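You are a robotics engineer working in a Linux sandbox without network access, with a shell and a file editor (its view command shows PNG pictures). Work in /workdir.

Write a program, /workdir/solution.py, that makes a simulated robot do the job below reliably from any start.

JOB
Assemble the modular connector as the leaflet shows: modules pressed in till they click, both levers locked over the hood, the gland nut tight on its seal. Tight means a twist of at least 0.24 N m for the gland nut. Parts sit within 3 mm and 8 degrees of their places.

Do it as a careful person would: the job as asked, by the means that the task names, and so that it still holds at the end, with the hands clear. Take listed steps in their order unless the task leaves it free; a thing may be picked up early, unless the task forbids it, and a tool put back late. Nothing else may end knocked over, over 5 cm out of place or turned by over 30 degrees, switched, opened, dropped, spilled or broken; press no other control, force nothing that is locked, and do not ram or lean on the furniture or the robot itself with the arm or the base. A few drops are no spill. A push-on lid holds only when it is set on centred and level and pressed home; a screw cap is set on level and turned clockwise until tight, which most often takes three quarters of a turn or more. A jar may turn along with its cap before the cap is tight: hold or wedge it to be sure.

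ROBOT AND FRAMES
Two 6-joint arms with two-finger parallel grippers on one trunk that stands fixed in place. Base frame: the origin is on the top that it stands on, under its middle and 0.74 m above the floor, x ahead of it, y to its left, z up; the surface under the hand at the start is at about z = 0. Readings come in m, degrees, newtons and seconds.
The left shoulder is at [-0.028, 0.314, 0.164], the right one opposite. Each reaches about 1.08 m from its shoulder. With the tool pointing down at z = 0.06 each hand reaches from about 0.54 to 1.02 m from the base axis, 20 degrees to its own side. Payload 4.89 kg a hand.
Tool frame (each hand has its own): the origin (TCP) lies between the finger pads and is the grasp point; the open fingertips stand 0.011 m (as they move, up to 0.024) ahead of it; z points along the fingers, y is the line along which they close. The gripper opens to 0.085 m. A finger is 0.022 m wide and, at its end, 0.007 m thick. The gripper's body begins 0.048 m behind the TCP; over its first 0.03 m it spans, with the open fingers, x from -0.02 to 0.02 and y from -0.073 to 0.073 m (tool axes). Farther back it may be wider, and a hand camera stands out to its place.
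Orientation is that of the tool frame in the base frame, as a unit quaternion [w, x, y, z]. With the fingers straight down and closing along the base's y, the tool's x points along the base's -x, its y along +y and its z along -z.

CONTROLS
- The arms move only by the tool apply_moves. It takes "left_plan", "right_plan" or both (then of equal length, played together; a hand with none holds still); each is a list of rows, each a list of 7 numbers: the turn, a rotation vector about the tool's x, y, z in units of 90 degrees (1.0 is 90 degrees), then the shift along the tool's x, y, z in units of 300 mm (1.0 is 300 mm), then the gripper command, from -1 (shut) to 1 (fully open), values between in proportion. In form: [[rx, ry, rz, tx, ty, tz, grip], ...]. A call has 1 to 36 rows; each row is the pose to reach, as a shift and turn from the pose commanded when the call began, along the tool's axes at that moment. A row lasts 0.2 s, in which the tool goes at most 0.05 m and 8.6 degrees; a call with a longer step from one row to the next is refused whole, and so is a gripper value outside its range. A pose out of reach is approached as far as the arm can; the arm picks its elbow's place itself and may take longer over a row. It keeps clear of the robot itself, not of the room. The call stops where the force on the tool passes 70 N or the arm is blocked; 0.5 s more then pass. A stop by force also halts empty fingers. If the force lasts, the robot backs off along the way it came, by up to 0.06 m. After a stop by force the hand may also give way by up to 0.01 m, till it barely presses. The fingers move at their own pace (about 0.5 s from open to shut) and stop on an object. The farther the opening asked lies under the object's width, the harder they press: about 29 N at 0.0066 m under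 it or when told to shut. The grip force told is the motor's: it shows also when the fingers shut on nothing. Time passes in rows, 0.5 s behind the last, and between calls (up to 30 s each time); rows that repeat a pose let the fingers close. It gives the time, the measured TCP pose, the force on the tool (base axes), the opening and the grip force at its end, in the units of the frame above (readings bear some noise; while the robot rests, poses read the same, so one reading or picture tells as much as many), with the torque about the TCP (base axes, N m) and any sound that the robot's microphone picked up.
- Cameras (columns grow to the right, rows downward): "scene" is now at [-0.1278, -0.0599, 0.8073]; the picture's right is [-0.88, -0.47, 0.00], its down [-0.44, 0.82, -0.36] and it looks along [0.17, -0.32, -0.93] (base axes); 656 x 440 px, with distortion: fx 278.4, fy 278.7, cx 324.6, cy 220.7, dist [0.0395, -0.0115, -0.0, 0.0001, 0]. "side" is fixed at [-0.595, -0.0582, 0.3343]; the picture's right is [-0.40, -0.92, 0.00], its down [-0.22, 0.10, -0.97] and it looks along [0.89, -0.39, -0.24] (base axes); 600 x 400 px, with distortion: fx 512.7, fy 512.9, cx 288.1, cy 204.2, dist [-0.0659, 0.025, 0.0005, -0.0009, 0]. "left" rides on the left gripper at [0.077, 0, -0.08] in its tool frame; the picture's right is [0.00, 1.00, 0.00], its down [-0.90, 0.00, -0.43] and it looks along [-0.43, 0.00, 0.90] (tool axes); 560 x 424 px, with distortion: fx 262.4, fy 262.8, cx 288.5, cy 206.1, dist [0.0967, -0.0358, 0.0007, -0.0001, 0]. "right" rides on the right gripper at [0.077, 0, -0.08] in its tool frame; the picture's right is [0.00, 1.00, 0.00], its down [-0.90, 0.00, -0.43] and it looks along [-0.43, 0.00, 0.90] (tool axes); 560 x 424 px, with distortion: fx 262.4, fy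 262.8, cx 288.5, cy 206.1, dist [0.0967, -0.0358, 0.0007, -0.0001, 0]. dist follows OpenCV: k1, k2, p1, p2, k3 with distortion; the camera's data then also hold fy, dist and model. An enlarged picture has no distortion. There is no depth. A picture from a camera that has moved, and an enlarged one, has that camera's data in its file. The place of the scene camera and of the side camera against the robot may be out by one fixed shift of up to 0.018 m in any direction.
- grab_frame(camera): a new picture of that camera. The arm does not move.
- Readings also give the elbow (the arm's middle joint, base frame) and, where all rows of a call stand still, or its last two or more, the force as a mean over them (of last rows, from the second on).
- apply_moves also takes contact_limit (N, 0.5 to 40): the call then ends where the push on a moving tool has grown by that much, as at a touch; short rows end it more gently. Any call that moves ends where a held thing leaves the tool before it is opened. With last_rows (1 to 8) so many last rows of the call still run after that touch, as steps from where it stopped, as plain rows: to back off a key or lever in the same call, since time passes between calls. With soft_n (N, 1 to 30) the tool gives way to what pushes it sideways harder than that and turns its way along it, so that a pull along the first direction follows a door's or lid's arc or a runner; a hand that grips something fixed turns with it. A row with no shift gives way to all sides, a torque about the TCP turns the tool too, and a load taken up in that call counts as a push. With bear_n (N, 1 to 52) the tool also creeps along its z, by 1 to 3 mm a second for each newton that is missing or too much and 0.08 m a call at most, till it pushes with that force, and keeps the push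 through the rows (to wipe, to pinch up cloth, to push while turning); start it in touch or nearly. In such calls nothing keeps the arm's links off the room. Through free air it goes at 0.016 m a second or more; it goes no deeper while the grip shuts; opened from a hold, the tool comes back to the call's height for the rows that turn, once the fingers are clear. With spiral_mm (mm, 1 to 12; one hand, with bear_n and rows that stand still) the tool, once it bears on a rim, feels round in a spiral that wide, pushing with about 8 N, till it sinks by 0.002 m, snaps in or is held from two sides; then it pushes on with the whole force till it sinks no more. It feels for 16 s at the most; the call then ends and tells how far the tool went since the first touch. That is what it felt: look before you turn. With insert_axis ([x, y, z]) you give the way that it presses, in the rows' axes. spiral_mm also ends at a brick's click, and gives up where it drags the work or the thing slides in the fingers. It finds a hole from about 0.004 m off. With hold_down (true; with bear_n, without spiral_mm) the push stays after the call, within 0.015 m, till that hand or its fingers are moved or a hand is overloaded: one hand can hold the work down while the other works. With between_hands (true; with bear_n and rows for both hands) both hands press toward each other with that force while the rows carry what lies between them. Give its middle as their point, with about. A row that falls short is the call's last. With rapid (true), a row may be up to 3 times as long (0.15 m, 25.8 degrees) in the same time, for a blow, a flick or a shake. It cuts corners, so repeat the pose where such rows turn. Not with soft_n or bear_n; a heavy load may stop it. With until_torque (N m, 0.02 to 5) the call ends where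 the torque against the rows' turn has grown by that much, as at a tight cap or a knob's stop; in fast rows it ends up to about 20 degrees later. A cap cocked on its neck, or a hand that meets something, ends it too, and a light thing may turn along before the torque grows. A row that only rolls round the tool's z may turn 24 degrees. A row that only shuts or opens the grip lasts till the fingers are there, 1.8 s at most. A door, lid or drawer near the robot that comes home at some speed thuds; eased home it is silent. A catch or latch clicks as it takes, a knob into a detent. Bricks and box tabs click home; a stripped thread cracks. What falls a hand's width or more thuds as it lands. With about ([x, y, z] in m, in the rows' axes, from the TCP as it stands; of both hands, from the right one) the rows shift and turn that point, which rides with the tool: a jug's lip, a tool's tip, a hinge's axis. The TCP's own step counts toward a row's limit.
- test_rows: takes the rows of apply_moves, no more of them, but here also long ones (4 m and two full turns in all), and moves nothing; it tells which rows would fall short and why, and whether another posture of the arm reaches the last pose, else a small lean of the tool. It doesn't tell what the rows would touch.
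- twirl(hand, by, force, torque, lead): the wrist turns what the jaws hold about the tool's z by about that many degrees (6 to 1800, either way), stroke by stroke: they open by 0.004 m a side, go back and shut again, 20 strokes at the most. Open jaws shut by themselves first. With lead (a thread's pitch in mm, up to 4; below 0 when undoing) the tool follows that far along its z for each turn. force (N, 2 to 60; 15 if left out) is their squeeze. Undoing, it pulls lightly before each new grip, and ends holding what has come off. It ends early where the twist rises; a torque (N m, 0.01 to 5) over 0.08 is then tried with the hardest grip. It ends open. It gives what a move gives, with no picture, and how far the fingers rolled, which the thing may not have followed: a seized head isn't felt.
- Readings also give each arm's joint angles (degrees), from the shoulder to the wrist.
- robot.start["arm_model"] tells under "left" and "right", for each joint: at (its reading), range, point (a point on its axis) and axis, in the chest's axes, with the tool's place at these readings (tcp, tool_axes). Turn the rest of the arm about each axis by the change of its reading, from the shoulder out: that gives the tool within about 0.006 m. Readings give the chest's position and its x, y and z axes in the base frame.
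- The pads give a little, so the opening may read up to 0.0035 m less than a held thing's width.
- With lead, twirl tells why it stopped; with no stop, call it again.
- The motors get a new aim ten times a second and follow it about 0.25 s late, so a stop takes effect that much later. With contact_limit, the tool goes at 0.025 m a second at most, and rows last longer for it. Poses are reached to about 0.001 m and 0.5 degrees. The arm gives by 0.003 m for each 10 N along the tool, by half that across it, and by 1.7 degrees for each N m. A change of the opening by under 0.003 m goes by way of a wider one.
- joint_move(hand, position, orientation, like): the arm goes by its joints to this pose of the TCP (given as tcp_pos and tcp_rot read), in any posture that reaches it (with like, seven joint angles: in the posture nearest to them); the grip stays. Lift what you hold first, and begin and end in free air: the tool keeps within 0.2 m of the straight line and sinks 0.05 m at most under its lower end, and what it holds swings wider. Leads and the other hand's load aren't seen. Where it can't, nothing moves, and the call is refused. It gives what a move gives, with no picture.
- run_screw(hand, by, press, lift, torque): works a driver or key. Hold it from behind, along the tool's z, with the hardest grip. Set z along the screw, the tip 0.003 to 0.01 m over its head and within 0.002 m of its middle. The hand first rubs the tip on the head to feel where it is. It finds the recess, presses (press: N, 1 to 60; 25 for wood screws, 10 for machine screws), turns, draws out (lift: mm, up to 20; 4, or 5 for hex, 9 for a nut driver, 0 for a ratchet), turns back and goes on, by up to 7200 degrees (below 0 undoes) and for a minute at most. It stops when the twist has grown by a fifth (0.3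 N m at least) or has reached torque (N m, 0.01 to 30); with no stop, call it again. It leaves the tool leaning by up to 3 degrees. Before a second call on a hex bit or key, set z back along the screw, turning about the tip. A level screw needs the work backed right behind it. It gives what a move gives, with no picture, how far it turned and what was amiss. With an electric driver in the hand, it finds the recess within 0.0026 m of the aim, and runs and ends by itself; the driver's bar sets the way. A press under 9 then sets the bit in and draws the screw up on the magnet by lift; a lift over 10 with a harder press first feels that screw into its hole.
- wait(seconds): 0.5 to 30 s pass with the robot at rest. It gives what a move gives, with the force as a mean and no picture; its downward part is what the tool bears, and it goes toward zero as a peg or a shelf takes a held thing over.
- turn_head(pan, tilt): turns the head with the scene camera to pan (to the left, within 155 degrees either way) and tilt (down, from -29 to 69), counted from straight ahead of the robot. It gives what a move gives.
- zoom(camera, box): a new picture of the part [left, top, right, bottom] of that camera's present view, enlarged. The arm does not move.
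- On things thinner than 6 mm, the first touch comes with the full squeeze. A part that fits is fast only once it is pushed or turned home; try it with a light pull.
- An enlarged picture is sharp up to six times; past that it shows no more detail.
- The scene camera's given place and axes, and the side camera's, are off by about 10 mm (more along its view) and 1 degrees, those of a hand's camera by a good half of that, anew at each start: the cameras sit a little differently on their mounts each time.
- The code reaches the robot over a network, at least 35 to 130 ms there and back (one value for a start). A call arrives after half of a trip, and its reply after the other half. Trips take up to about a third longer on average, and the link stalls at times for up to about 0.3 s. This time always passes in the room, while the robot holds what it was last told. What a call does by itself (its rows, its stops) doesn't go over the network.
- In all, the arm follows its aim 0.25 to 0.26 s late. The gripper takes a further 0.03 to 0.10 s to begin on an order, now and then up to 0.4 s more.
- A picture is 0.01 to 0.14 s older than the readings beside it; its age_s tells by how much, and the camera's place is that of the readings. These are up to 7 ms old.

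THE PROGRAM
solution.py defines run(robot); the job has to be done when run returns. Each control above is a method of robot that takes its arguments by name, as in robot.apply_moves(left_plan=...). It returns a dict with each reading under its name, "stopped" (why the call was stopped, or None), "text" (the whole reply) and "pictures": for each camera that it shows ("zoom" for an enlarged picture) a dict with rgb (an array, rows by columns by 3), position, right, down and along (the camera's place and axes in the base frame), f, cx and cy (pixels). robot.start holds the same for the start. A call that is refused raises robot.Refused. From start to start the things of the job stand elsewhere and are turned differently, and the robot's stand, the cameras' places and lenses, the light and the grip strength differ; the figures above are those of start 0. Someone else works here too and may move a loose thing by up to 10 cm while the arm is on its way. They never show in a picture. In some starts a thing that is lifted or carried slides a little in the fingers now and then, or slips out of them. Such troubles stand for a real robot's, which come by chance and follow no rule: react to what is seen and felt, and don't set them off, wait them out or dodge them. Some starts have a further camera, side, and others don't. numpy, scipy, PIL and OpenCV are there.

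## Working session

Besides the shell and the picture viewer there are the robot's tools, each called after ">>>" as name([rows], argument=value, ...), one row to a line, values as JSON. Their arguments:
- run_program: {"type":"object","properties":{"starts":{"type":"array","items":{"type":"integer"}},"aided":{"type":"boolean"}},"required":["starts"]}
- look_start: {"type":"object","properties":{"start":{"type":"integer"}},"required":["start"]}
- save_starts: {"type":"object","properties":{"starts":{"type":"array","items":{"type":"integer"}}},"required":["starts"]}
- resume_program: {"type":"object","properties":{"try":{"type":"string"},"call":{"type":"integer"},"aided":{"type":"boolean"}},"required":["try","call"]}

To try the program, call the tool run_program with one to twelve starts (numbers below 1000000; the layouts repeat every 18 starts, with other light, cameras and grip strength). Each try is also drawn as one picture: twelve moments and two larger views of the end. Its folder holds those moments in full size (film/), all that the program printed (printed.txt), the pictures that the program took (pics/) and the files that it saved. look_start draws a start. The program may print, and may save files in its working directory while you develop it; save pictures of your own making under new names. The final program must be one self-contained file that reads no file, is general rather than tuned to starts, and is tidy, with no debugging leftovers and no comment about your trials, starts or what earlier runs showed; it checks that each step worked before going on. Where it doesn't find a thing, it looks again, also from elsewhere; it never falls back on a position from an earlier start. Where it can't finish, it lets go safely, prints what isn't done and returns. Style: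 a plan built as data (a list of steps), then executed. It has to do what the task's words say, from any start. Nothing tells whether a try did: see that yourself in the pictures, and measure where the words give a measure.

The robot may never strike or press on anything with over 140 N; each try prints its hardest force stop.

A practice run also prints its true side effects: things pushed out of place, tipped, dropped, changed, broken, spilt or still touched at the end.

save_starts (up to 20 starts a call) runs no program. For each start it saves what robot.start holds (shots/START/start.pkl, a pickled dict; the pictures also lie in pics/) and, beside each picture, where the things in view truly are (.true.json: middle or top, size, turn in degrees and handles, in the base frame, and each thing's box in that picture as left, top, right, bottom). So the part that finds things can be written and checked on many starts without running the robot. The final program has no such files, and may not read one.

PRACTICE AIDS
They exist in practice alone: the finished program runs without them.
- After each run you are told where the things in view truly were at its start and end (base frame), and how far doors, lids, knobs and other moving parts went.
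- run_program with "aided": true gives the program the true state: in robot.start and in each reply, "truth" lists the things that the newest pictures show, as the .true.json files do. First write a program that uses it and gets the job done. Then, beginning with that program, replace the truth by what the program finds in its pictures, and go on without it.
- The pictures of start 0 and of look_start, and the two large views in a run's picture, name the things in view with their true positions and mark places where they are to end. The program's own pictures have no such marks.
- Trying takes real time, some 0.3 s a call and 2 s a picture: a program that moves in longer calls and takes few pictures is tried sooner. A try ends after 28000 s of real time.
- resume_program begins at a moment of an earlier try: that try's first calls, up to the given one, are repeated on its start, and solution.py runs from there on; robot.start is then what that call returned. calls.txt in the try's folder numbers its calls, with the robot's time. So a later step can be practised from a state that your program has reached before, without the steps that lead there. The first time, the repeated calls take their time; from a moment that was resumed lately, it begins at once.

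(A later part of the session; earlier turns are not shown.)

>>> run_program(starts=[200,201,202,203,204,205,206,207,208,209,210,211])

```text
start 200: the program ran to its end; ended at 577 s after 252 calls; force stops 0; side effects: none; picture: runs/033_start200/film.png
truly, at the start (base frame, m): connector housing middle [0.162, 0.201, 0.024], turned -90.0 degrees; connector hood middle [0.255, 0.001, 0.037], turned -21.0 degrees; gland seal middle [0.044, 0.201, 0.011], turned 153.0 degrees; grey power module middle [0.273, 0.16, 0.021], turned -25.0 degrees; orange signal module middle [0.342, 0.386, 0.021], turned -58.0 degrees; green data module middle [0.272, 0.318, 0.021], turned -35.0 degrees; blue air module middle [0.27, 0.381, 0.021], turned -58.0 degrees; gland nut middle [0.08, 0.064, 0.011], turned 134.0 degrees; leaflet middle [0.501, 0.29, 0.133], turned -85.0 degrees; right locking lever middle [0.162, 0.141, 0.026], turned to 50.0 degrees (shut 0.0, open 50.0); left locking lever middle [0.163, 0.26, 0.026], turned to 50.0 degrees (shut 0.0, open 50.0)
truly, at the end (base frame, m): connector housing middle [0.162, 0.201, 0.024], turned -90.0 degrees; connector hood middle [0.162, 0.201, 0.077], turned -91.0 degrees; gland seal middle [0.162, 0.201, 0.111], turned 141.0 degrees; grey power module middle [0.162, 0.228, 0.045], turned 90.0 degrees; orange signal module middle [0.162, 0.21, 0.045], turned -90.0 degrees; green data module middle [0.162, 0.192, 0.045], turned -90.0 degrees; blue air module middle [0.162, 0.174, 0.045], turned -91.0 degrees; gland nut middle [0.162, 0.201, 0.114], turned 125.0 degrees
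truly, parts that move: right locking lever turns from 0 (shut) to 50 (open) degrees: 50 at the start, -0 to 50 on the way, 0 at the end; left locking lever turns from 0 (shut) to 50 (open) degrees: 50 at the start, -0 to 50 on the way, 0 at the end
done: hands clear
real 447 cpu 21 MB 281;

start 201: the program ran to its end; ended at 759 s after 308 calls; force stops 0; side effects: none; picture: runs/033_start201/film.png
truly, at the start (base frame, m): connector housing middle [0.204, 0.308, 0.024], turned -133.0 degrees; connector hood middle [0.059, 0.15, 0.037], turned -47.0 degrees; gland seal middle [0.018, 0.243, 0.011], turned -83.0 degrees; grey power module middle [0.541, 0.496, 0.021], turned 8.0 degrees; orange signal module middle [0.519, 0.371, 0.021], turned -78.0 degrees; green data module middle [0.246, 0.168, 0.021], turned 32.0 degrees; blue air module middle [0.345, 0.285, 0.021], turned -19.0 degrees; gland nut middle [0.188, 0.042, 0.011], turned -93.0 degrees; leaflet middle [0.433, 0.062, 0.133], turned -134.0 degrees; module board middle [0.346, 0.46, 0.009], turned -135.0 degrees; right locking lever middle [0.164, 0.264, 0.026], turned to 50.0 degrees (shut 0.0, open 50.0); left locking lever middle [0.245, 0.351, 0.026], turned to 50.0 degrees (shut 0.0, open 50.0)
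truly, at the end (base frame, m): connector housing middle [0.204, 0.308, 0.024], turned -133.0 degrees; connector hood middle [0.204, 0.308, 0.077], turned 47.0 degrees; gland seal middle [0.204, 0.308, 0.111], turned 86.0 degrees; grey power module middle [0.223, 0.328, 0.045], turned 47.0 degrees; orange signal module middle [0.21, 0.315, 0.045], turned 47.0 degrees; green data module middle [0.198, 0.301, 0.045], turned -133.0 degrees; blue air module middle [0.186, 0.288, 0.045], turned -133.0 degrees; gland nut middle [0.204, 0.308, 0.114], turned -161.0 degrees
truly, parts that move: right locking lever turns from 0 (shut) to 50 (open) degrees: 50 at the start, -0 to 50 on the way, 0 at the end; left locking lever turns from 0 (shut) to 50 (open) degrees: 50 at the start, -0 to 50 on the way, 0 at the end
done: hands clear
orange slipped; real 571 cpu 36 MB 287;

start 202: the program ran to its end; ended at 891 s after 344 calls; force stops 0; side effects: none; picture: runs/033_start202/film.png
truly, at the start (base frame, m): connector housing middle [0.135, 0.238, 0.024], turned -134.0 degrees; connector hood middle [-0.073, 0.144, 0.037], turned 56.0 degrees; gland seal middle [0.086, 0.045, 0.011], turned 120.0 degrees; grey power module middle [0.217, 0.349, 0.021], turned -154.0 degrees; orange signal module middle [0.515, 0.418, 0.021], turned 127.0 degrees; green data module middle [0.288, 0.491, 0.021], turned -158.0 degrees; blue air module middle [0.281, 0.292, 0.021], turned -136.0 degrees; gland nut middle [0.21, 0.111, 0.011], turned 105.0 degrees; leaflet middle [0.466, 0.066, 0.133], turned -136.0 degrees; module board middle [0.311, 0.424, 0.009], turned -135.0 degrees; left locking lever middle [0.177, 0.281, 0.026], turned to 50.0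 degrees (shut 0.0, open 50.0); right locking lever middle [0.094, 0.195, 0.026], turned to 50.0 degrees (shut 0.0, open 50.0)
truly, at the end (base frame, m): connector housing middle [0.135, 0.238, 0.024], turned -134.0 degrees; connector hood middle [0.135, 0.238, 0.077], turned 46.0 degrees; gland seal middle [0.135, 0.238, 0.111], turned -2.0 degrees; grey power module middle [0.154, 0.257, 0.045], turned 46.0 degrees; orange signal module middle [0.142, 0.244, 0.045], turned -133.0 degrees; green data module middle [0.129, 0.231, 0.045], turned 46.0 degrees; blue air module middle [0.117, 0.218, 0.045], turned -134.0 degrees; gland nut middle [0.135, 0.238, 0.114], turned -132.0 degrees
truly, parts that move: left locking lever turns from 0 (shut) to 50 (open) degrees: 50 at the start, 0 to 50 on the way, 0 at the end; right locking lever turns from 0 (shut) to 50 (open) degrees: 50 at the start, -0 to 50 on the way, 0 at the end
done: hands clear
right arm was held up: the fingers did not close squarely on the hood; real 680 cpu 41 MB 332;

start 203: the program ran to its end; ended at 815 s after 326 calls; force stops 0; side effects: none; picture: runs/033_start203/film.png
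truly, at the start (base frame, m): connector housing middle [0.215, 0.264, 0.024], turned -132.0 degrees; connector hood middle [0.116, 0.121, 0.037], turned 28.0 degrees; gland seal middle [0.211, 0.097, 0.011], turned -38.0 degrees; grey power module middle [0.537, 0.464, 0.021], turned 13.0 degrees; orange signal module middle [0.362, 0.594, 0.007], turned 0.0 degrees; green data module middle [0.338, 0.33, 0.021], turned -142.0 degrees; blue air module middle [0.485, 0.582, 0.021], turned 26.0 degrees; gland nut middle [0.039, 0.282, 0.011], turned -79.0 degrees; leaflet middle [0.473, 0.158, 0.133], turned -130.0 degrees; module board middle [0.313, 0.477, 0.009], turned -145.0 degrees; left locking lever middle [0.255, 0.308, 0.026], turned to 50.0 degrees (shut 0.0, open 50.0); right locking lever middle [0.176, 0.219, 0.026], turned to 50.0 degrees (shut 0.0, open 50.0)
truly, at the end (base frame, m): connector housing middle [0.215, 0.264, 0.024], turned -132.0 degrees; connector hood middle [0.215, 0.264, 0.077], turned 48.0 degrees; gland seal middle [0.215, 0.264, 0.111], turned -29.0 degrees; grey power module middle [0.233, 0.284, 0.045], turned -132.0 degrees; orange signal module middle [0.221, 0.271, 0.045], turned -131.0 degrees; green data module middle [0.209, 0.257, 0.045], turned -131.0 degrees; blue air module middle [0.197, 0.244, 0.045], turned 48.0 degrees; gland nut middle [0.215, 0.264, 0.114], turned 82.0 degrees
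truly, parts that move: left locking lever turns from 0 (shut) to 50 (open) degrees: 50 at the start, -0 to 50 on the way, 0 at the end; right locking lever turns from 0 (shut) to 50 (open) degrees: 50 at the start, -0 to 50 on the way, 0 at the end
done: hands clear
right arm was held up: it fell short; real 609 cpu 33 MB 364;

start 204: the program ran to its end; ended at 744 s after 285 calls; force stops 0; side effects: none; picture: runs/033_start204/film.png
truly, at the start (base frame, m): connector housing middle [0.16, 0.05, 0.024], turned 90.0 degrees; connector hood middle [0.086, 0.212, 0.037], turned -15.0 degrees; gland seal middle [0.074, 0.081, 0.011], turned -174.0 degrees; grey power module middle [0.268, 0.131, 0.021], turned 130.0 degrees; orange signal module middle [0.085, -0.266, 0.021], turned 105.0 degrees; green data module middle [-0.025, -0.157, 0.021], turned 144.0 degrees; blue air module middle [0.065, -0.061, 0.021], turned -139.0 degrees; gland nut middle [0.222, 0.222, 0.011], turned -132.0 degrees
truly, at the end (base frame, m): connector housing middle [0.16, 0.05, 0.024], turned 90.0 degrees; connector hood middle [0.16, 0.05, 0.077], turned 90.0 degrees; gland seal middle [0.16, 0.05, 0.111], turned 57.0 degrees; grey power module middle [0.16, 0.023, 0.045], turned -90.0 degrees; orange signal module middle [0.16, 0.041, 0.045], turned 90.0 degrees; green data module middle [0.16, 0.059, 0.045], turned 90.0 degrees; blue air module middle [0.16, 0.077, 0.045], turned 90.0 degrees; gland nut middle [0.16, 0.05, 0.114], turned -54.0 degrees
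truly, parts that move: right locking lever turns from 0 (shut) to 50 (open) degrees: 50 at the start, -0 to 50 on the way, 0 at the end; left locking lever turns from 0 (shut) to 50 (open) degrees: 50 at the start, -0 to 50 on the way, 0 at the end
done: hands clear
real 574 cpu 31 MB 267;

start 205: the program ran to its end; ended at 1076 s after 404 calls; force stops 0; side effects: none; picture: runs/033_start205/film.png
truly, at the start (base frame, m): connector housing middle [0.2, -0.313, 0.024], turned -34.0 degrees; connector hood middle [0.22, -0.542, 0.037], turned 132.0 degrees; gland seal middle [0.214, -0.147, 0.011], turned -131.0 degrees; grey power module middle [-0.155, -0.239, 0.021], turned 106.0 degrees; orange signal module middle [0.231, -0.188, 0.021], turned 93.0 degrees; green data module middle [0.15, -0.111, 0.021], turned -35.0 degrees; blue air module middle [0.045, -0.263, 0.021], turned 17.0 degrees; gland nut middle [0.357, -0.357, 0.011], turned 33.0 degrees; leaflet middle [0.428, -0.17, 0.133], turned -42.0 degrees; right locking lever middle [0.249, -0.346, 0.026], turned to 50.0 degrees (shut 0.0, open 50.0)
truly, at the end (base frame, m): connector housing middle [0.2, -0.313, 0.024], turned -34.0 degrees; connector hood middle [0.199, -0.313, 0.077], turned 145.0 degrees; gland seal middle [0.199, -0.313, 0.111], turned -96.0 degrees; grey power module middle [0.177, -0.298, 0.045], turned 146.0 degrees; orange signal module middle [0.192, -0.308, 0.045], turned 146.0 degrees; green data module middle [0.207, -0.318, 0.045], turned 146.0 degrees; gland nut middle [0.199, -0.313, 0.114], turned 1.0 degrees
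truly, parts that move: right locking lever turns from 0 (shut) to 50 (open) degrees: 50 at the start, -0 to 50 on the way, 0 at the end; left locking lever turns from 0 (shut) to 50 (open) degrees: 50 at the start, -0 to 50 on the way, 0 at the end
done: hands clear
seal slipped; seal slipped; real 823 cpu 51 MB 276;

start 206: the program ran to its end; ended at 567 s after 255 calls; force stops 0; side effects: none; picture: runs/033_start206/film.png
truly, at the start (base frame, m): connector housing middle [0.183, 0.045, 0.024], turned 99.0 degrees; connector hood middle [0.034, 0.1, 0.037], turned -18.0 degrees; gland seal middle [0.105, 0.183, 0.011], turned 37.0 degrees; grey power module middle [0.353, -0.053, 0.021], turned -133.0 degrees; orange signal module middle [0.366, -0.164, 0.021], turned 56.0 degrees; green data module middle [0.252, -0.287, 0.021], turned 89.0 degrees; blue air module middle [0.336, 0.003, 0.021], turned 167.0 degrees; gland nut middle [0.38, 0.243, 0.011], turned -173.0 degrees
truly, at the end (base frame, m): connector housing middle [0.183, 0.045, 0.024], turned 99.0 degrees; connector hood middle [0.183, 0.045, 0.077], turned -82.0 degrees; gland seal middle [0.183, 0.045, 0.111], turned -6.0 degrees; grey power module middle [0.187, 0.018, 0.045], turned 99.0 degrees; orange signal module middle [0.184, 0.036, 0.045], turned 99.0 degrees; green data module middle [0.182, 0.054, 0.045], turned 99.0 degrees; blue air module middle [0.179, 0.072, 0.045], turned 99.0 degrees; gland nut middle [0.183, 0.045, 0.114], turned -106.0 degrees
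truly, parts that move: right locking lever turns from 0 (shut) to 50 (open) degrees: 50 at the start, -0 to 50 on the way, 0 at the end; left locking lever turns from 0 (shut) to 50 (open) degrees: 50 at the start, 0 to 50 on the way, 0 at the end
done: hands clear
real 453 cpu 24 MB 266;

start 207: the program ran to its end; ended at 1110 s after 375 calls; force stops 0; side effects: none; picture: runs/033_start207/film.png
truly, at the start (base frame, m): connector housing middle [0.231, -0.313, 0.024], turned -36.0 degrees; connector hood middle [0.389, -0.468, 0.037], turned 25.0 degrees; gland seal middle [0.301, -0.428, 0.011], turned -150.0 degrees; grey power module middle [-0.045, -0.281, 0.021], turned 36.0 degrees; orange signal module middle [0.114, -0.111, 0.021], turned 1.0 degrees; green data module middle [-0.053, -0.355, 0.007], turned -51.0 degrees; blue air module middle [0.116, 0.007, 0.021], turned -31.0 degrees; gland nut middle [0.157, -0.523, 0.011], turned -15.0 degrees; leaflet middle [0.355, -0.117, 0.133], turned -43.0 degrees; right locking lever middle [0.279, -0.348, 0.026], turned to 50.0 degrees (shut 0.0, open 50.0); left locking lever middle [0.183, -0.278, 0.026], turned to 50.0 degrees (shut 0.0, open 50.0)
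truly, at the end (base frame, m): connector housing middle [0.231, -0.313, 0.024], turned -36.0 degrees; connector hood middle [0.231, -0.313, 0.077], turned -36.0 degrees; gland seal middle [0.23, -0.313, 0.111], turned -156.0 degrees; grey power module middle [0.209, -0.297, 0.045], turned -36.0 degrees; orange signal module middle [0.223, -0.308, 0.045], turned -36.0 degrees; green data module middle [0.238, -0.319, 0.045], turned 144.0 degrees; blue air module middle [0.253, -0.329, 0.045], turned -36.0 degrees; gland nut middle [0.231, -0.313, 0.114], turned -99.0 degrees
truly, parts that move: right locking lever turns from 0 (shut) to 50 (open) degrees: 50 at the start, -0 to 50 on the way, 0 at the end; left locking lever turns from 0 (shut) to 50 (open) degrees: 50 at the start, -0 to 50 on the way, 0 at the end
done: hands clear
real 936 cpu 92 MB 325;

start 208: the program ran to its end; ended at 929 s after 362 calls; force stops 0; side effects: none; picture: runs/033_start208/film.png
truly, at the start (base frame, m): connector housing middle [0.199, 0.314, 0.024], turned -129.0 degrees; connector hood middle [0.228, 0.168, 0.037], turned -150.0 degrees; gland seal middle [0.202, 0.022, 0.011], turned -53.0 degrees; grey power module middle [0.26, 0.475, 0.021], turned -147.0 degrees; orange signal module middle [0.471, 0.468, 0.021], turned 12.0 degrees; green data module middle [0.565, 0.464, 0.021], turned 118.0 degrees; blue air module middle [0.388, 0.232, 0.021], turned 13.0 degrees; gland nut middle [-0.035, 0.249, 0.011], turned 173.0 degrees; leaflet middle [0.4, 0.03, 0.133], turned -136.0 degrees; module board middle [0.346, 0.46, 0.009], turned -135.0 degrees
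truly, at the end (base frame, m): connector housing middle [0.199, 0.314, 0.024], turned -129.0 degrees; connector hood middle [0.199, 0.314, 0.077], turned -130.0 degrees; gland seal middle [0.199, 0.314, 0.111], turned 9.0 degrees; grey power module middle [0.216, 0.335, 0.045], turned 51.0 degrees; orange signal module middle [0.205, 0.321, 0.045], turned 51.0 degrees; green data module middle [0.193, 0.307, 0.045], turned 51.0 degrees; blue air module middle [0.182, 0.293, 0.045], turned 51.0 degrees; gland nut middle [0.199, 0.314, 0.114], turned 111.0 degrees
truly, parts that move: left locking lever turns from 0 (shut) to 50 (open) degrees: 50 at the start, -0 to 50 on the way, 0 at the end; right locking lever turns from 0 (shut) to 50 (open) degrees: 50 at the start, -0 to 50 on the way, 0 at the end
done: hands clear
real 704 cpu 32 MB 316;

start 209: the program ran to its end; ended at 904 s after 334 calls; force stops 0; side effects: none; picture: runs/033_start209/film.png
truly, at the start (base frame, m): connector housing middle [0.205, 0.29, 0.024], turned -135.0 degrees; connector hood middle [0.123, 0.089, 0.037], turned -134.0 degrees; gland seal middle [0.354, 0.309, 0.011], turned 5.0 degrees; grey power module middle [0.345, 0.61, 0.021], turned -92.0 degrees; orange signal module middle [0.437, 0.421, 0.007], turned -47.0 degrees; green data module middle [0.069, 0.297, 0.007], turned -115.0 degrees; blue air module middle [0.231, 0.446, 0.021], turned 3.0 degrees; gland nut middle [0.247, 0.196, 0.011], turned 136.0 degrees; leaflet middle [0.414, 0.038, 0.133], turned -140.0 degrees; left locking lever middle [0.247, 0.332, 0.026], turned to 50.0 degrees (shut 0.0, open 50.0); right locking lever middle [0.163, 0.248, 0.026], turned to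 50.0 degrees (shut 0.0, open 50.0)
truly, at the end (base frame, m): connector housing middle [0.205, 0.29, 0.024], turned -135.0 degrees; connector hood middle [0.205, 0.29, 0.077], turned -136.0 degrees; gland seal middle [0.205, 0.29, 0.111], turned 39.0 degrees; grey power module middle [0.224, 0.309, 0.045], turned 45.0 degrees; orange signal module middle [0.211, 0.296, 0.045], turned -134.0 degrees; green data module middle [0.199, 0.284, 0.045], turned 45.0 degrees; blue air module middle [0.186, 0.271, 0.045], turned 45.0 degrees; gland nut middle [0.205, 0.29, 0.114], turned -40.0 degrees
truly, parts that move: left locking lever turns from 0 (shut) to 50 (open) degrees: 50 at the start, -0 to 50 on the way, 0 at the end; right locking lever turns from 0 (shut) to 50 (open) degrees: 50 at the start, -0 to 50 on the way, 0 at the end
done: hands clear
real 656 cpu 36 MB 262;

start 210: the program ran to its end; ended at 594 s after 261 calls; force stops 0; side effects: none; picture: runs/033_start210/film.png
truly, at the start (base frame, m): connector housing middle [0.159, 0.055, 0.024], turned 93.0 degrees; connector hood middle [0.024, 0.23, 0.037], turned -82.0 degrees; gland seal middle [0.283, 0.169, 0.011], turned -109.0 degrees; grey power module middle [0.07, -0.092, 0.021], turned 45.0 degrees; orange signal module middle [0.267, -0.165, 0.007], turned -166.0 degrees; green data module middle [0.366, -0.025, 0.021], turned -33.0 degrees; blue air module middle [0.179, -0.131, 0.029], turned 116.0 degrees; gland nut middle [0.27, -0.009, 0.011], turned 17.0 degrees
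truly, at the end (base frame, m): connector housing middle [0.159, 0.055, 0.024], turned 93.0 degrees; connector hood middle [0.159, 0.055, 0.077], turned 92.0 degrees; gland seal middle [0.159, 0.055, 0.111], turned 66.0 degrees; grey power module middle [0.16, 0.028, 0.045], turned -88.0 degrees; orange signal module middle [0.159, 0.046, 0.045], turned 93.0 degrees; green data module middle [0.158, 0.064, 0.045], turned -87.0 degrees; blue air module middle [0.158, 0.082, 0.045], turned 93.0 degrees; gland nut middle [0.159, 0.055, 0.114], turned 6.0 degrees
truly, parts that move: right locking lever turns from 0 (shut) to 50 (open) degrees: 50 at the start, -0 to 50 on the way, 0 at the end; left locking lever turns from 0 (shut) to 50 (open) degrees: 50 at the start, -0 to 50 on the way, 0 at the end
done: hands clear
real 465 cpu 27 MB 272;

start 211: the program ran to its end; ended at 1088 s after 398 calls; force stops 0; side effects: none; picture: runs/033_start211/film.png
truly, at the start (base frame, m): connector housing middle [0.215, 0.271, 0.024], turned -147.0 degrees; connector hood middle [-0.001, 0.264, 0.037], turned -40.0 degrees; gland seal middle [0.185, 0.087, 0.011], turned 125.0 degrees; grey power module middle [0.36, 0.312, 0.021], turned 33.0 degrees; orange signal module middle [0.442, 0.422, 0.007], turned 69.0 degrees; green data module middle [0.316, 0.496, 0.021], turned -88.0 degrees; blue air module middle [0.346, 0.589, 0.021], turned 27.0 degrees; gland nut middle [0.082, 0.116, 0.011], turned -108.0 degrees; leaflet middle [0.389, 0.069, 0.133], turned -135.0 degrees; module board middle [0.38, 0.453, 0.009], turned -135.0 degrees; left locking lever middle [0.265, 0.303, 0.026], turned to 50.0 degrees (shut 0.0, open 50.0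)
truly, at the end (base frame, m): connector housing middle [0.216, 0.271, 0.024], turned -147.0 degrees; connector hood middle [0.216, 0.271, 0.077], turned -147.0 degrees; gland seal middle [0.216, 0.271, 0.111], turned 63.0 degrees; grey power module middle [0.238, 0.286, 0.045], turned 33.0 degrees; orange signal module middle [0.223, 0.276, 0.045], turned 34.0 degrees; green data module middle [0.208, 0.266, 0.045], turned -146.0 degrees; blue air module middle [0.193, 0.256, 0.045], turned 33.0 degrees; gland nut middle [0.216, 0.271, 0.114], turned 4.0 degrees
truly, parts that move: left locking lever turns from 0 (shut) to 50 (open) degrees: 50 at the start, -0 to 50 on the way, 0 at the end; right locking lever turns from 0 (shut) to 50 (open) degrees: 50 at the start, -0 to 50 on the way, 0 at the end
done: hands clear
hood is no longer in its place; lever did not stop in its locked place; lever did not stop in its locked place; real 819 cpu 51 MB 341;
```

```bash
cd /workdir; ls; ls runs 2>/dev/null | tail -20; cat tmp/lg.sh; wc -l src/*
```

```text
__pycache__
build.sh
dev
drops.sh
pics
runs
shots
solution.py
src
start0
tmp
032_start0
032_start1
032_start11
032_start12
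032_start15
032_start16
032_start3
032_start7
033_start200
033_start201
033_start202
033_start203
033_start204
033_start205
033_start206
033_start207
033_start208
033_start209
033_start210
033_start211
sed -e "s/np.float64//g; s/array//g; s/[()']//g; s/contact_limit/cl/; s/stopped in row//; s/ module//; s/, /,/g; s/  */ /g" runs/$1/log.txt | cut -c1-${2:-150}
   87 src/00_head.py
  179 src/10_space.py
  181 src/20_things.py
  271 src/30_arm.py
  307 src/40_vision.py
   98 src/50_looking.py
  261 src/55_finding.py
  260 src/60_handling.py
  261 src/70_steps.py
   95 src/90_run.py
 2000 total
```

```bash
cd /workdir; bash tmp/lg.sh 033_start205 | head -150
```

```text
done: all things found
done: room to work on the housing
 inspect 37 grey [0.85] at [-154.3 -239.0 21.0] tilt 0 yaw 107
 pick 40 grey right tilt 0 room 0.043 w 0.03 open 0.054
 confirm 43 grey [-0.1 0.1] 0.95 at [-154.4 -239.0 21.0] tilt 0 yaw 107
 # 45 r {cl: 6} [-0.1544,-0.2393,0.0521] F [-0.3,0.0,0.2] M [0.01,-0.03,-0.03] w 0.054 0.1 
 shut 46 0.0302 [-0.4 -0.7 -0.2]
 load 49 grey True [-1.6 -0.3 0.9] lean 0.0 at [210.7 16.0 102.6] tilt 0 yaw 0
 # 51 r {cl: 3} [0.2085,0.0156,0.0525] F [-0.6,0.1,-0.1] M [0.0,0.02,0.04] w 0.0302 40.8 12 right hand: the force on 
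 inspect 58 grey [0.97] at [209.0 15.5 21.0] tilt 0 yaw -0
done: grey upright and within reach
 inspect 60 orange [0.93] at [231.5 -187.6 21.0] tilt 0 yaw 92
 pick 60 orange left tilt 20 room 0.026 w 0.03 open 0.054
 confirm 62 orange [-0.1 -0.3] 0.98 at [231.4 -187.9 21.0] tilt 0 yaw 93
 # 64 l {cl: 6} [0.2319,-0.1962,0.0506] F [-0.8,-0.3,0.2] M [0.02,0.0,-0.02] w 0.0545 0.1 
 shut 65 0.0302 [0.6 0.6 1.5]
 load 69 orange True [0.2 -0.0 0.2] lean 0.0 at [269.6 86.0 104.8] tilt 0 yaw 90
 # 71 l {cl: 3} [0.2697,0.0838,0.0522] F [0.0,0.7,0.9] M [-0.01,-0.02,-0.01] w 0.0302 41.1 12 left hand: the force on t 
 inspect 75 orange [0.98] at [270.2 73.6 21.0] tilt 0 yaw 89
done: orange upright and within reach
done: green upright and within reach
done: blue upright and within reach
 inspect 77 hood [0.82] at [219.9 -541.8 37.1] tilt 0 yaw 131
 pick 80 hood right tilt 10 room 0.025 w 0.043 open 0.067
 confirm 82 hood [0.2 -0.0] 0.89 at [220.0 -541.8 37.1] tilt 0 yaw 132
 # 84 r {cl: 6} [0.2217,-0.5432,0.0435] F [-0.1,0.2,0.3] M [-0.02,-0.03,0.03] w 0.0668 0.1 
 shut 85 0.0433 [0. 1.2 0. ]
 load 90 hood True [-0.3 -0.2 -0.5] lean 0.0 at [152.1 127.6 121.5] tilt 0 yaw 105
 # 92 r {cl: 3} [0.1511,0.1318,0.0441] F [0.5,-0.4,-2.2] M [-0.06,-0.02,-0.02] w 0.0431 39.8 11 right hand: the force on 
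 inspect 99 hood [0.91] at [150.4 133.4 37.0] tilt 0 yaw 105
done: hood upright and within reach
 inspect 101 seal [1.0] at [214.2 -147.2 10.5] tilt 0 yaw -3
 pick 103 seal right tilt 0 room 0.011 w 0.016 open 0.04
 confirm 106 seal [0.1 0.4] 1.00 at [214.2 -146.8 10.5] tilt 0 yaw -2
 # 108 r {cl: 6} [0.2148,-0.1475,0.0273] F [0.2,-0.5,0.0] M [0.02,0.0,-0.03] w 0.0405 0.1 
 shut 109 0.0162 [0.5 0.7 0.4]
 load 113 seal True [0.6 -0.5 -0.1] lean 0.0 at [150.3 -29.1 95.8] tilt 0 yaw -150
 # 115 r {cl: 3} [0.1499,-0.0316,0.0276] F [-0.2,-0.6,1.9] M [0.02,0.0,0.0] w 0.0162 41.0 12 right hand: the force on 
 inspect 123 seal [1.0] at [150.7 -31.4 10.5] tilt 0 yaw 3
done: seal upright and within reach
done: nut upright and within reach
 inspect 125 grey [0.97] at [209.0 15.6 21.0] tilt 0 yaw -1
 pick 125 grey left tilt 0 room 0.019 w 0.03 open 0.054
 confirm 127 grey [-0.3 -0.2] 0.99 at [208.8 15.4 21.0] tilt 0 yaw -0
 # 129 l {cl: 6} [0.205,0.0151,0.0526] F [0.0,0.0,-0.9] M [-0.03,0.02,0.0] w 0.0544 0.0 
 shut 130 0.0299 [ 1.2 -1.9 0.1]
 load 134 grey True [-0.5 -0.1 3.7] lean 0.0 at [177.1 -296.8 100.3] tilt 0 yaw -34
 confirm 135 housing [-0.0 -0.4] 0.98 at [199.3 -312.8 27.0] tilt 0 yaw -34
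 # 137 l {cl: 5} [0.1804,-0.2998,0.1053] F [-0.1,-0.6,-0.2] M [-0.01,0.01,-0.03] w 0.0299 41.3 
 # 139 l {bear_n: 5} [0.1807,-0.3,0.0936] F [-3.2,1.2,5.3] M [0.09,0.13,0.02] w 0.0299 40.5 
 # 140 l {bear_n: 25} [0.1806,-0.3,0.0797] F [-4.8,7.0,25.7] M [0.35,0.32,0.01] w 0.0299 40.9 snap
 = put_in_place [0.0 0.2 -0.2]
 # 144 l {cl: 8} [0.1805,-0.299,0.0913] F [0.1,0.3,0.3] M [0.02,0.03,-0.03] w 0.0 33.2 
 # 145 l {bear_n: 25} [0.1805,-0.2999,0.0897] F [-1.1,7.2,25.2] M [0.29,0.2,-0.04] w 0.0 31.2 
 = push_home [0.0]
done: grey clicked into its slot
 inspect 148 orange [0.96] at [269.5 73.7 21.0] tilt 0 yaw 90
 pick 148 orange left tilt 0 room 0.016 w 0.03 open 0.054
 confirm 150 orange [-0.1 0.1] 0.86 at [269.5 73.8 21.0] tilt 0 yaw 90
 # 152 l {cl: 6} [0.2691,0.0778,0.0522] F [0.5,-1.0,0.2] M [0.01,0.03,0.0] w 0.0545 0.0 
 shut 153 0.0301 [-0.7 0.4 0.1]
 load 156 orange True [-0.5 -0.1 0.3] lean -0.0 at [191.7 -306.7 103.8] tilt 0 yaw -34
 confirm 157 housing [-0.1 0.2] 0.96 at [199.2 -312.6 27.0] tilt 0 yaw -34
 # 159 l {cl: 5} [0.1953,-0.3102,0.1023] F [0.1,0.0,-0.9] M [0.01,-0.01,-0.01] w 0.0301 41.2 
 # 160 l {bear_n: 5} [0.1956,-0.31,0.0904] F [-0.4,1.8,4.2] M [0.06,0.02,0.01] w 0.0301 40.8 
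 # 161 l {bear_n: 25} [0.1956,-0.3101,0.0762] F [-2.4,5.4,23.6] M [0.29,0.12,-0.01] w 0.0301 40.7 snap
 = put_in_place [0.1 0.2 -0.2]
 # 165 l {cl: 8} [0.1945,-0.3098,0.0912] F [0.3,-0.6,0.3] M [-0.05,0.01,0.02] w 0.0002 32.7 
 # 166 l {bear_n: 25} [0.1947,-0.3101,0.0896] F [-2.2,4.6,26.1] M [0.16,0.2,-0.02] w 0.0002 31.1 
 = push_home [-0.1]
done: orange clicked into its slot
 inspect 169 green [0.93] at [150.4 -110.6 21.0] tilt 0 yaw 145
 pick 169 green left tilt 0 room 0.019 w 0.03 open 0.054
 confirm 171 green [-0.3 0.2] 0.99 at [150.1 -110.4 21.0] tilt 0 yaw 145
 # 173 l {cl: 6} [0.1465,-0.1081,0.0523] F [-0.5,0.2,-0.7] M [0.04,0.0,-0.03] w 0.0543 0.0 
 shut 174 0.0301 [0. 1. 2.8]
 load 178 green True [1.3 -0.0 3.6] lean -0.0 at [205.3 -316.7 100.9] tilt 0 yaw -35
 confirm 179 housing [0.2 0.2] 0.97 at [199.4 -312.4 27.0] tilt 0 yaw -34
 # 181 l {cl: 5} [0.2112,-0.3206,0.1047] F [-0.1,-0.4,-0.3] M [-0.02,-0.01,0.01] w 0.0301 40.9 
 # 182 l {bear_n: 5} [0.2111,-0.3208,0.0943] F [-2.5,1.6,5.2] M [0.05,0.19,-0.02] w 0.0301 40.7 
 # 183 l {bear_n: 25} [0.2112,-0.3206,0.0803] F [-4.2,6.9,24.5] M [0.37,0.28,-0.02] w 0.0301 40.6 snap
 = put_in_place [-0.1 -0.1 0.5]
 # 187 l {cl: 8} [0.2096,-0.3195,0.0909] F [0.0,0.1,-0.4] M [0.0,0.03,0.02] w 0.0001 33.2 
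 # 188 l {bear_n: 25} [0.2099,-0.3199,0.0897] F [-2.1,6.6,24.8] M [0.29,0.22,-0.01] w 0.0001 31.1 
 = push_home [0.0]
done: green clicked into its slot
 inspect 191 blue [0.87] at [44.5 -263.5 21.0] tilt 0 yaw 17
 pick 191 blue left tilt 0 room 0.01 w 0.03 open 0.054
 confirm 193 blue [0.1 0.1] 0.94 at [44.6 -263.4 21.0] tilt 0 yaw 18
 # 195 l {cl: 6} [0.0476,-0.2621,0.052] F [-0.7,-0.9,-0.4] M [0.02,-0.02,-0.03] w 0.0541 0.0 
 shut 196 0.03 [0.2 0.1 0.2]
 load 199 blue True [-0.6 -0.1 0.1] lean -0.0 at [222.7 -328.0 103.1] tilt 0 yaw -34
 confirm 200 housing [0.1 -0.1] 0.98 at [199.5 -312.5 27.0] tilt 0 yaw -34
 # 202 l {cl: 5} [0.2247,-0.3296,0.102] F [-0.6,0.3,0.4] M [-0.02,-0.01,-0.01] w 0.03 40.7 
 # 203 l {bear_n: 5} [0.2249,-0.3299,0.0904] F [-0.3,0.6,5.1] M [0.06,0.08,0.01] w 0.03 40.8 
 # 204 l {bear_n: 25} [0.2247,-0.3298,0.076] F [-2.0,4.2,25.6] M [0.31,0.13,0.0] w 0.03 40.6 snap
 = put_in_place [0.1 -0.3 -0.5]
 # 208 l {cl: 8} [0.2246,-0.3294,0.0905] F [0.7,0.0,-0.2] M [0.0,-0.04,0.02] w 0.0 33.2 
 # 209 l {bear_n: 25} [0.2247,-0.33,0.0896] F [-1.5,7.4,25.2] M [0.29,0.21,-0.01] w 0.0 30.1 
 = push_home [-0.1]
done: blue clicked into its slot
 inspect 212 hood [0.89] at [150.4 134.1 37.1] tilt 0 yaw 105
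 pick 212 hood left tilt 0 room 0.042 w 0.043 open 0.067
 confirm 214 hood [0.0 -0.1] 0.88 at [150.5 134.0 37.1] tilt 0 yaw 105
 # 216 l {cl: 6} [0.1506,0.1342,0.0441] F [0.4,-0.2,-0.2] M [0.03,0.0,0.0] w 0.0674 0.1 
 shut 217 0.0428 [-0.7 0.8 1.2]
 load 220 hood True [-0.3 -0.0 0.1] lean -0.0 at [199.3 -312.6 128.2] tilt 0 yaw -35
 confirm 221 housing [0.4 -0.4] 0.97 at [199.9 -312.8 27.0] tilt 0 yaw -34
 # 223 l {cl: 5} [0.1996,-0.3127,0.1112] F [-0.2,-0.2,-2.4] M [0.0,0.0,0.01] w 0.0428 40.4 
 # 224 l {bear_n: 5} [0.1997,-0.313,0.0843] F [0.2,-0.2,3.1] M [0.27,0.2,-0.02] w 0.0428 40.9 
 = put_in_place [0.0 -0.2 0.4]
 confirm 227 housing [-0.2 0.4] 1.00 at [199.7 -312.4 27.0] tilt 0 yaw -34
 = check_seated [0.9 81.5]
done: hood on the housing
 confirm 229 housing [-0.0 0.4] 1.00 at [199.7 -312.0 27.0] tilt 0 yaw -34
 # 232 l {cl: 6} [0.2812,-0.3678,0.0364] F [-0.3,0.7,0.0] M [0.02,-0.01,0.02] w 0.0001 33.3 
 # 233 l {cl: 20} [0.2697,-0.3605,0.0611] F [0.2,-0.5,0.1] M [0.01,-0.02,0.02] w 0.0001 31.2 
 # 234 l {cl: 7} [0.2617,-0.3544,0.0751] F [0.6,-0.4,0.7] M [-0.02,0.0,0.0] w 0.0001 31.1 9 left hand: the force on th 
 = lock_lever [5.5 -0.0]
done: first lever locked
 confirm 237 housing [-0.5 -1.0] 0.87 at [199.2 -313.0 27.0] tilt 0 yaw -35
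 # 240 l {cl: 6} [0.1182,-0.2568,0.0371] F [0.6,-0.2,0.4] M [-0.01,-0.01,0.01] w 0.0 33.4 
 # 241 l {cl: 20} [0.1282,-0.2648,0.0607] F [-0.5,1.0,0.1] M [0.02,0.04,0.02] w 0.0 33.1 
 # 242 l {cl: 7} [0.138,-0.2702,0.0757] F [-1.5,0.9,-0.1] M [0.0,0.03,0.04] w 0.0 30.7 9 left hand: the force on th 
 = lock_lever [5.0 -0.2]
done: second lever locked
 inspect 245 seal [1.0] at [150.6 -31.4 10.5] tilt 0 yaw 22
 pick 245 seal left tilt 0 room 0.014 w 0.016 open 0.04
 confirm 247 seal [0.3 0.0] 0.99 at [150.9 -31.4 10.5] tilt 0 yaw 25
 # 249 l {cl: 6} [0.1508,-0.031,0.0365] F [-0.5,0.4,0.2] M [0.01,0.02,0.0] w 0.0401 0.1 
 shut 250 0.0159 [ 0.4 -0.2 0.3]
 # 252 l {} [0.1687,-0.0951,0.1367] F [-0.2,-0.4,0.7] M [0.02,0.01,0.02] w 0.0 32.1 10 left hand: the held thing thud
setback: the seal slipped out of the fingers
 inspect 268 seal [0.98,0.98] at [165.7 -69.2 7.9] tilt 90 yaw -61
 pick 268 seal left tilt 0 room 0.009 w 0.016 open 0.04
 confirm 270 seal [0.2 -0.2] 0.83 at [165.9 -69.4 7.9] tilt 90 yaw -62
 # 272 l {cl: 6} [0.1656,-0.0696,0.0304] F [1.4,-0.2,-0.4] M [-0.02,0.0,-0.02] w 0.0403 0.1 
 shut 273 0.0156 [-0.3 -0.9 0.5]
 load 276 seal True [-0.6 -0.0 0.2] lean -0.0 at [221.0 161.4 92.9] tilt 90 yaw -98
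 # 278 l {cl: 3} [0.2194,0.162,0.0817] F [1.0,0.2,-0.2] M [0.0,-0.01,-0.01] w 0.0002 29.6 4 left hand: the held thing 
setback: the seal slipped out of the fingers
 inspect 296 seal [0.99,1.0] at [219.7 163.5 7.9] tilt 90 yaw -15
 pick 296 seal left tilt 50 room 0.027 w 0.016 open 0.04
 confirm 299 seal [0.4 0.0] 0.88 at [220.1 163.5 7.9] tilt 90 yaw -16
 # 301 l {cl: 6} [0.2365,0.1585,0.0251] F [-0.7,0.4,-0.5] M [0.01,0.0,0.02] w 0.0397 0.2 
 shut 302 0.0156 [ 0.4 -0.5 0.8]
 load 306 seal True [0.0 0.1 0.5] lean 0.0 at [234.6 164.8 95.2] tilt 0 yaw -180
 # 308 l {cl: 3} [0.2284,0.1649,0.0286] F [0.5,0.1,0.2] M [0.0,0.01,0.02] w 0.0156 40.5 12 left hand: the force on t 
 inspect 312 seal [1.0] at [210.6 164.8 10.5] tilt 0 yaw -5
 pick 312 seal left tilt 0 room 0.043 w 0.016 open 0.04
```

```bash
cd /workdir; ls runs/033_start205 runs/033_start205/film; bash tmp/lg.sh 033_start211 | grep -n -A40 "hood on the housing" | head -70
```

```text
runs/033_start205:
009_scene.pkl
009_scene.png
012_calibra_housing.pkl
012_calibra_housing.png
014_calibra_housing.pkl
014_calibra_housing.png
016_calibra_housing.pkl
016_calibra_housing.png
019_calibra_housing.pkl
019_calibra_housing.png
021_calibra_housing.pkl
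021_calibra_housing.png
026_calibra_housing.pkl
026_calibra_housing.png
028_calibra_housing.pkl
028_calibra_housing.png
030_calibra_housing.pkl
030_calibra_housing.png
033_calibra_housing.pkl
033_calibra_housing.png
035_calibra_housing.pkl
035_calibra_housing.png
037_inspect_grey.pkl
037_inspect_grey.png
043_pick_grey.pkl
043_pick_grey.png
049_check_l_grey.pkl
049_check_l_grey.png
050_set_dow_grey.pkl
050_set_dow_grey.png
058_inspect_grey.pkl
058_inspect_grey.png
060_inspect_orange.pkl
060_inspect_orange.png
062_pick_orange.pkl
062_pick_orange.png
069_check_l_orange.pkl
069_check_l_orange.png
070_set_dow_orange.pkl
070_set_dow_orange.png
075_inspect_orange.pkl
075_inspect_orange.png
077_inspect_hood.pkl
077_inspect_hood.png
082_pick_hood.pkl
082_pick_hood.png
090_check_l_hood.pkl
090_check_l_hood.png
091_set_dow_hood.pkl
091_set_dow_hood.png
099_inspect_hood.pkl
099_inspect_hood.png
101_inspect_seal.pkl
101_inspect_seal.png
106_pick_seal.pkl
106_pick_seal.png
113_check_l_seal.pkl
113_check_l_seal.png
114_set_dow_seal.pkl
114_set_dow_seal.png
123_inspect_seal.pkl
123_inspect_seal.png
125_inspect_grey.pkl
125_inspect_grey.png
127_pick_grey.pkl
127_pick_grey.png
134_check_l_grey.pkl
134_check_l_grey.png
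135_fetch_grey.pkl
135_fetch_grey.png
148_inspect_orange.pkl
148_inspect_orange.png
150_pick_orange.pkl
150_pick_orange.png
156_check_l_orange.pkl
156_check_l_orange.png
157_fetch_orange.pkl
157_fetch_orange.png
169_inspect_green.pkl
169_inspect_green.png
171_pick_green.pkl
171_pick_green.png
178_check_l_green.pkl
178_check_l_green.png
179_fetch_green.pkl
179_fetch_green.png
191_inspect_blue.pkl
191_inspect_blue.png
193_pick_blue.pkl
193_pick_blue.png
199_check_l_blue.pkl
199_check_l_blue.png
200_fetch_blue.pkl
200_fetch_blue.png
212_inspect_hood.pkl
212_inspect_hood.png
214_pick_hood.pkl
214_pick_hood.png
220_check_l_hood.pkl
220_check_l_hood.png
221_fetch_hood.pkl
221_fetch_hood.png
227_check_s_hood.pkl
227_check_s_hood.png
229_lock_le_.pkl
229_lock_le_.png
237_lock_le_.pkl
237_lock_le_.png
245_inspect_seal.pkl
245_inspect_seal.png
247_pick_seal.pkl
247_pick_seal.png
260_scene.pkl
260_scene.png
263_inspect_seal.pkl
263_inspect_seal.png
268_inspect_seal.pkl
268_inspect_seal.png
270_pick_seal.pkl
270_pick_seal.png
276_check_l_seal.pkl
276_check_l_seal.png
277_set_dow_seal.pkl
277_set_dow_seal.png
287_scene.pkl
287_scene.png
290_inspect_seal.pkl
290_inspect_seal.png
296_inspect_seal.pkl
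296_inspect_seal.png
299_pick_seal.pkl
299_pick_seal.png
306_check_l_seal.pkl
306_check_l_seal.png
307_set_dow_seal.pkl
307_set_dow_seal.png
312_inspect_seal.pkl
312_inspect_seal.png
314_pick_seal.pkl
314_pick_seal.png
320_check_l_seal.pkl
320_check_l_seal.png
321_fetch_seal.pkl
321_fetch_seal.png
328_check_s_seal.pkl
328_check_s_seal.png
330_inspect_nut.pkl
330_inspect_nut.png
332_pick_nut.pkl
332_pick_nut.png
338_check_l_nut.pkl
338_check_l_nut.png
339_fetch_nut.pkl
339_fetch_nut.png
calls.txt
film
film.png
log.txt
pics
printed.txt
solution.py

runs/033_start205/film:
00_0s.png
01_47s.png
02_73s.png
03_127s.png
04_170s.png
05_249s.png
06_323s.png
07_458s.png
08_569s.png
09_790s.png
10_935s.png
11_1076s.png
125:done: hood on the housing
126- confirm 265 housing [-1.0 -0.4] 0.78 at [212.6 269.4 27.0] tilt 0 yaw -146
127- # 268 r {cl: 6} [0.1309,0.2147,0.0367] F [1.0,-1.5,-0.5] M [0.01,-0.03,-0.03] w 0.0 21.9 
128- # 269 r {cl: 20} [0.1405,0.2218,0.06] F [-1.8,-1.3,1.0] M [0.02,0.01,0.03] w 0.0 21.8 
129- # 270 r {cl: 7} [0.1528,0.23,0.0752] F [-3.1,-4.6,1.4] M [-0.05,0.07,-0.01] w 0.0 21.0 
130-setback: the lever did not stop in its locked place
131- confirm 284 housing [-0.9 0.6] 0.84 at [213.0 269.6 27.0] tilt 0 yaw -146
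132- # 287 r {cl: 6} [0.131,0.2141,0.0375] F [-0.6,0.4,0.3] M [0.02,0.03,0.0] w 0.0 22.8 
133- # 288 r {cl: 20} [0.1418,0.2222,0.0599] F [-0.8,-0.5,0.0] M [-0.01,0.01,-0.03] w 0.0 22.6 
134- # 289 r {cl: 7} [0.1531,0.2296,0.0761] F [-4.3,-4.0,0.8] M [-0.06,0.06,-0.04] w 0.0 20.9 
135-setback: the lever did not stop in its locked place
136- confirm 303 housing [-1.0 0.5] 0.83 at [213.2 269.7 27.0] tilt 0 yaw -146
137- # 306 r {cl: 6} [0.1319,0.2159,0.0369] F [-0.4,0.4,0.0] M [-0.02,-0.01,0.01] w 0.0 24.5 
138- # 307 r {cl: 20} [0.1422,0.223,0.0607] F [-0.7,0.3,-0.4] M [0.0,0.01,-0.04] w 0.0 25.5 
139- # 308 r {cl: 7} [0.153,0.2299,0.0761] F [-0.7,0.1,-0.6] M [-0.04,0.04,0.01] w 0.0 21.3 9 right hand: the force on t 
140- = lock_lever [2.5 0.2]
141-done: first lever locked
142- confirm 311 housing [2.3 0.8] 1.00 at [215.5 270.6 27.0] tilt 0 yaw -146
143- # 314 r {cl: 6} [0.2977,0.3254,0.0375] F [0.3,0.5,1.6] M [0.01,-0.01,-0.04] w 0.0001 23.3 
144- # 315 r {cl: 20} [0.2865,0.318,0.0608] F [0.3,1.1,-0.7] M [-0.01,-0.02,0.0] w 0.0001 23.4 
145- # 316 r {cl: 7} [0.2777,0.312,0.0756] F [0.7,1.3,-0.6] M [0.03,-0.04,0.03] w 0.0001 21.1 9 right hand: the force on t 
146- = lock_lever [5.0 0.3]
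147-done: second lever locked
148- inspect 319 seal [0.99] at [135.1 -165.3 10.5] tilt 0 yaw 4
149- pick 319 seal right tilt 0 room 0.022 w 0.016 open 0.04
150- confirm 321 seal [-0.1 0.4] 1.00 at [135.0 -164.9 10.5] tilt 0 yaw 3
151- # 323 r {cl: 6} [0.135,-0.1651,0.0355] F [0.4,-0.6,1.1] M [0.01,0.0,-0.01] w 0.0399 0.1 
152- shut 324 0.0154 [ 0. -1.2 1.2]
153- load 328 seal True [-0.3 0.1 -0.7] lean -0.0 at [215.1 269.6 162.8] tilt 0 yaw -147
154- confirm 329 hood [0.0 0.3] 0.81 at [215.5 270.8 77.1] tilt 0 yaw -146
155- # 331 r {cl: 5} [0.2156,0.2704,0.1513] F [-0.7,-0.1,-0.2] M [-0.01,0.0,-0.01] w 0.0154 30.9 
156- # 333 r {bear_n: 5} [0.2157,0.2714,0.1381] F [-0.9,-1.4,4.4] M [-0.04,-0.02,0.01] w 0.0154 31.1 
157- = put_in_place [-0.0 0.3 1.9]
158- confirm 336 hood [-0.1 -0.1] 0.79 at [215.4 270.7 77.1] tilt 0 yaw -146
159- = check_seated [0.2 96.2]
160-done: seal in the gland
161- inspect 338 nut [0.96] at [117.8 119.2 11.3] tilt 0 yaw -14
162- pick 338 nut right tilt 0 room 0.025 w 0.03 open 0.054
163- confirm 340 nut [-0.5 -0.1] 0.87 at [117.3 119.1 11.3] tilt 0 yaw -14
164- # 342 r {cl: 6} [0.1176,0.1186,0.0277] F [0.3,1.0,0.2] M [0.0,-0.02,0.0] w 0.0545 0.2 
165- shut 343 0.0304 [-0.2 -0.7 0.8]
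```

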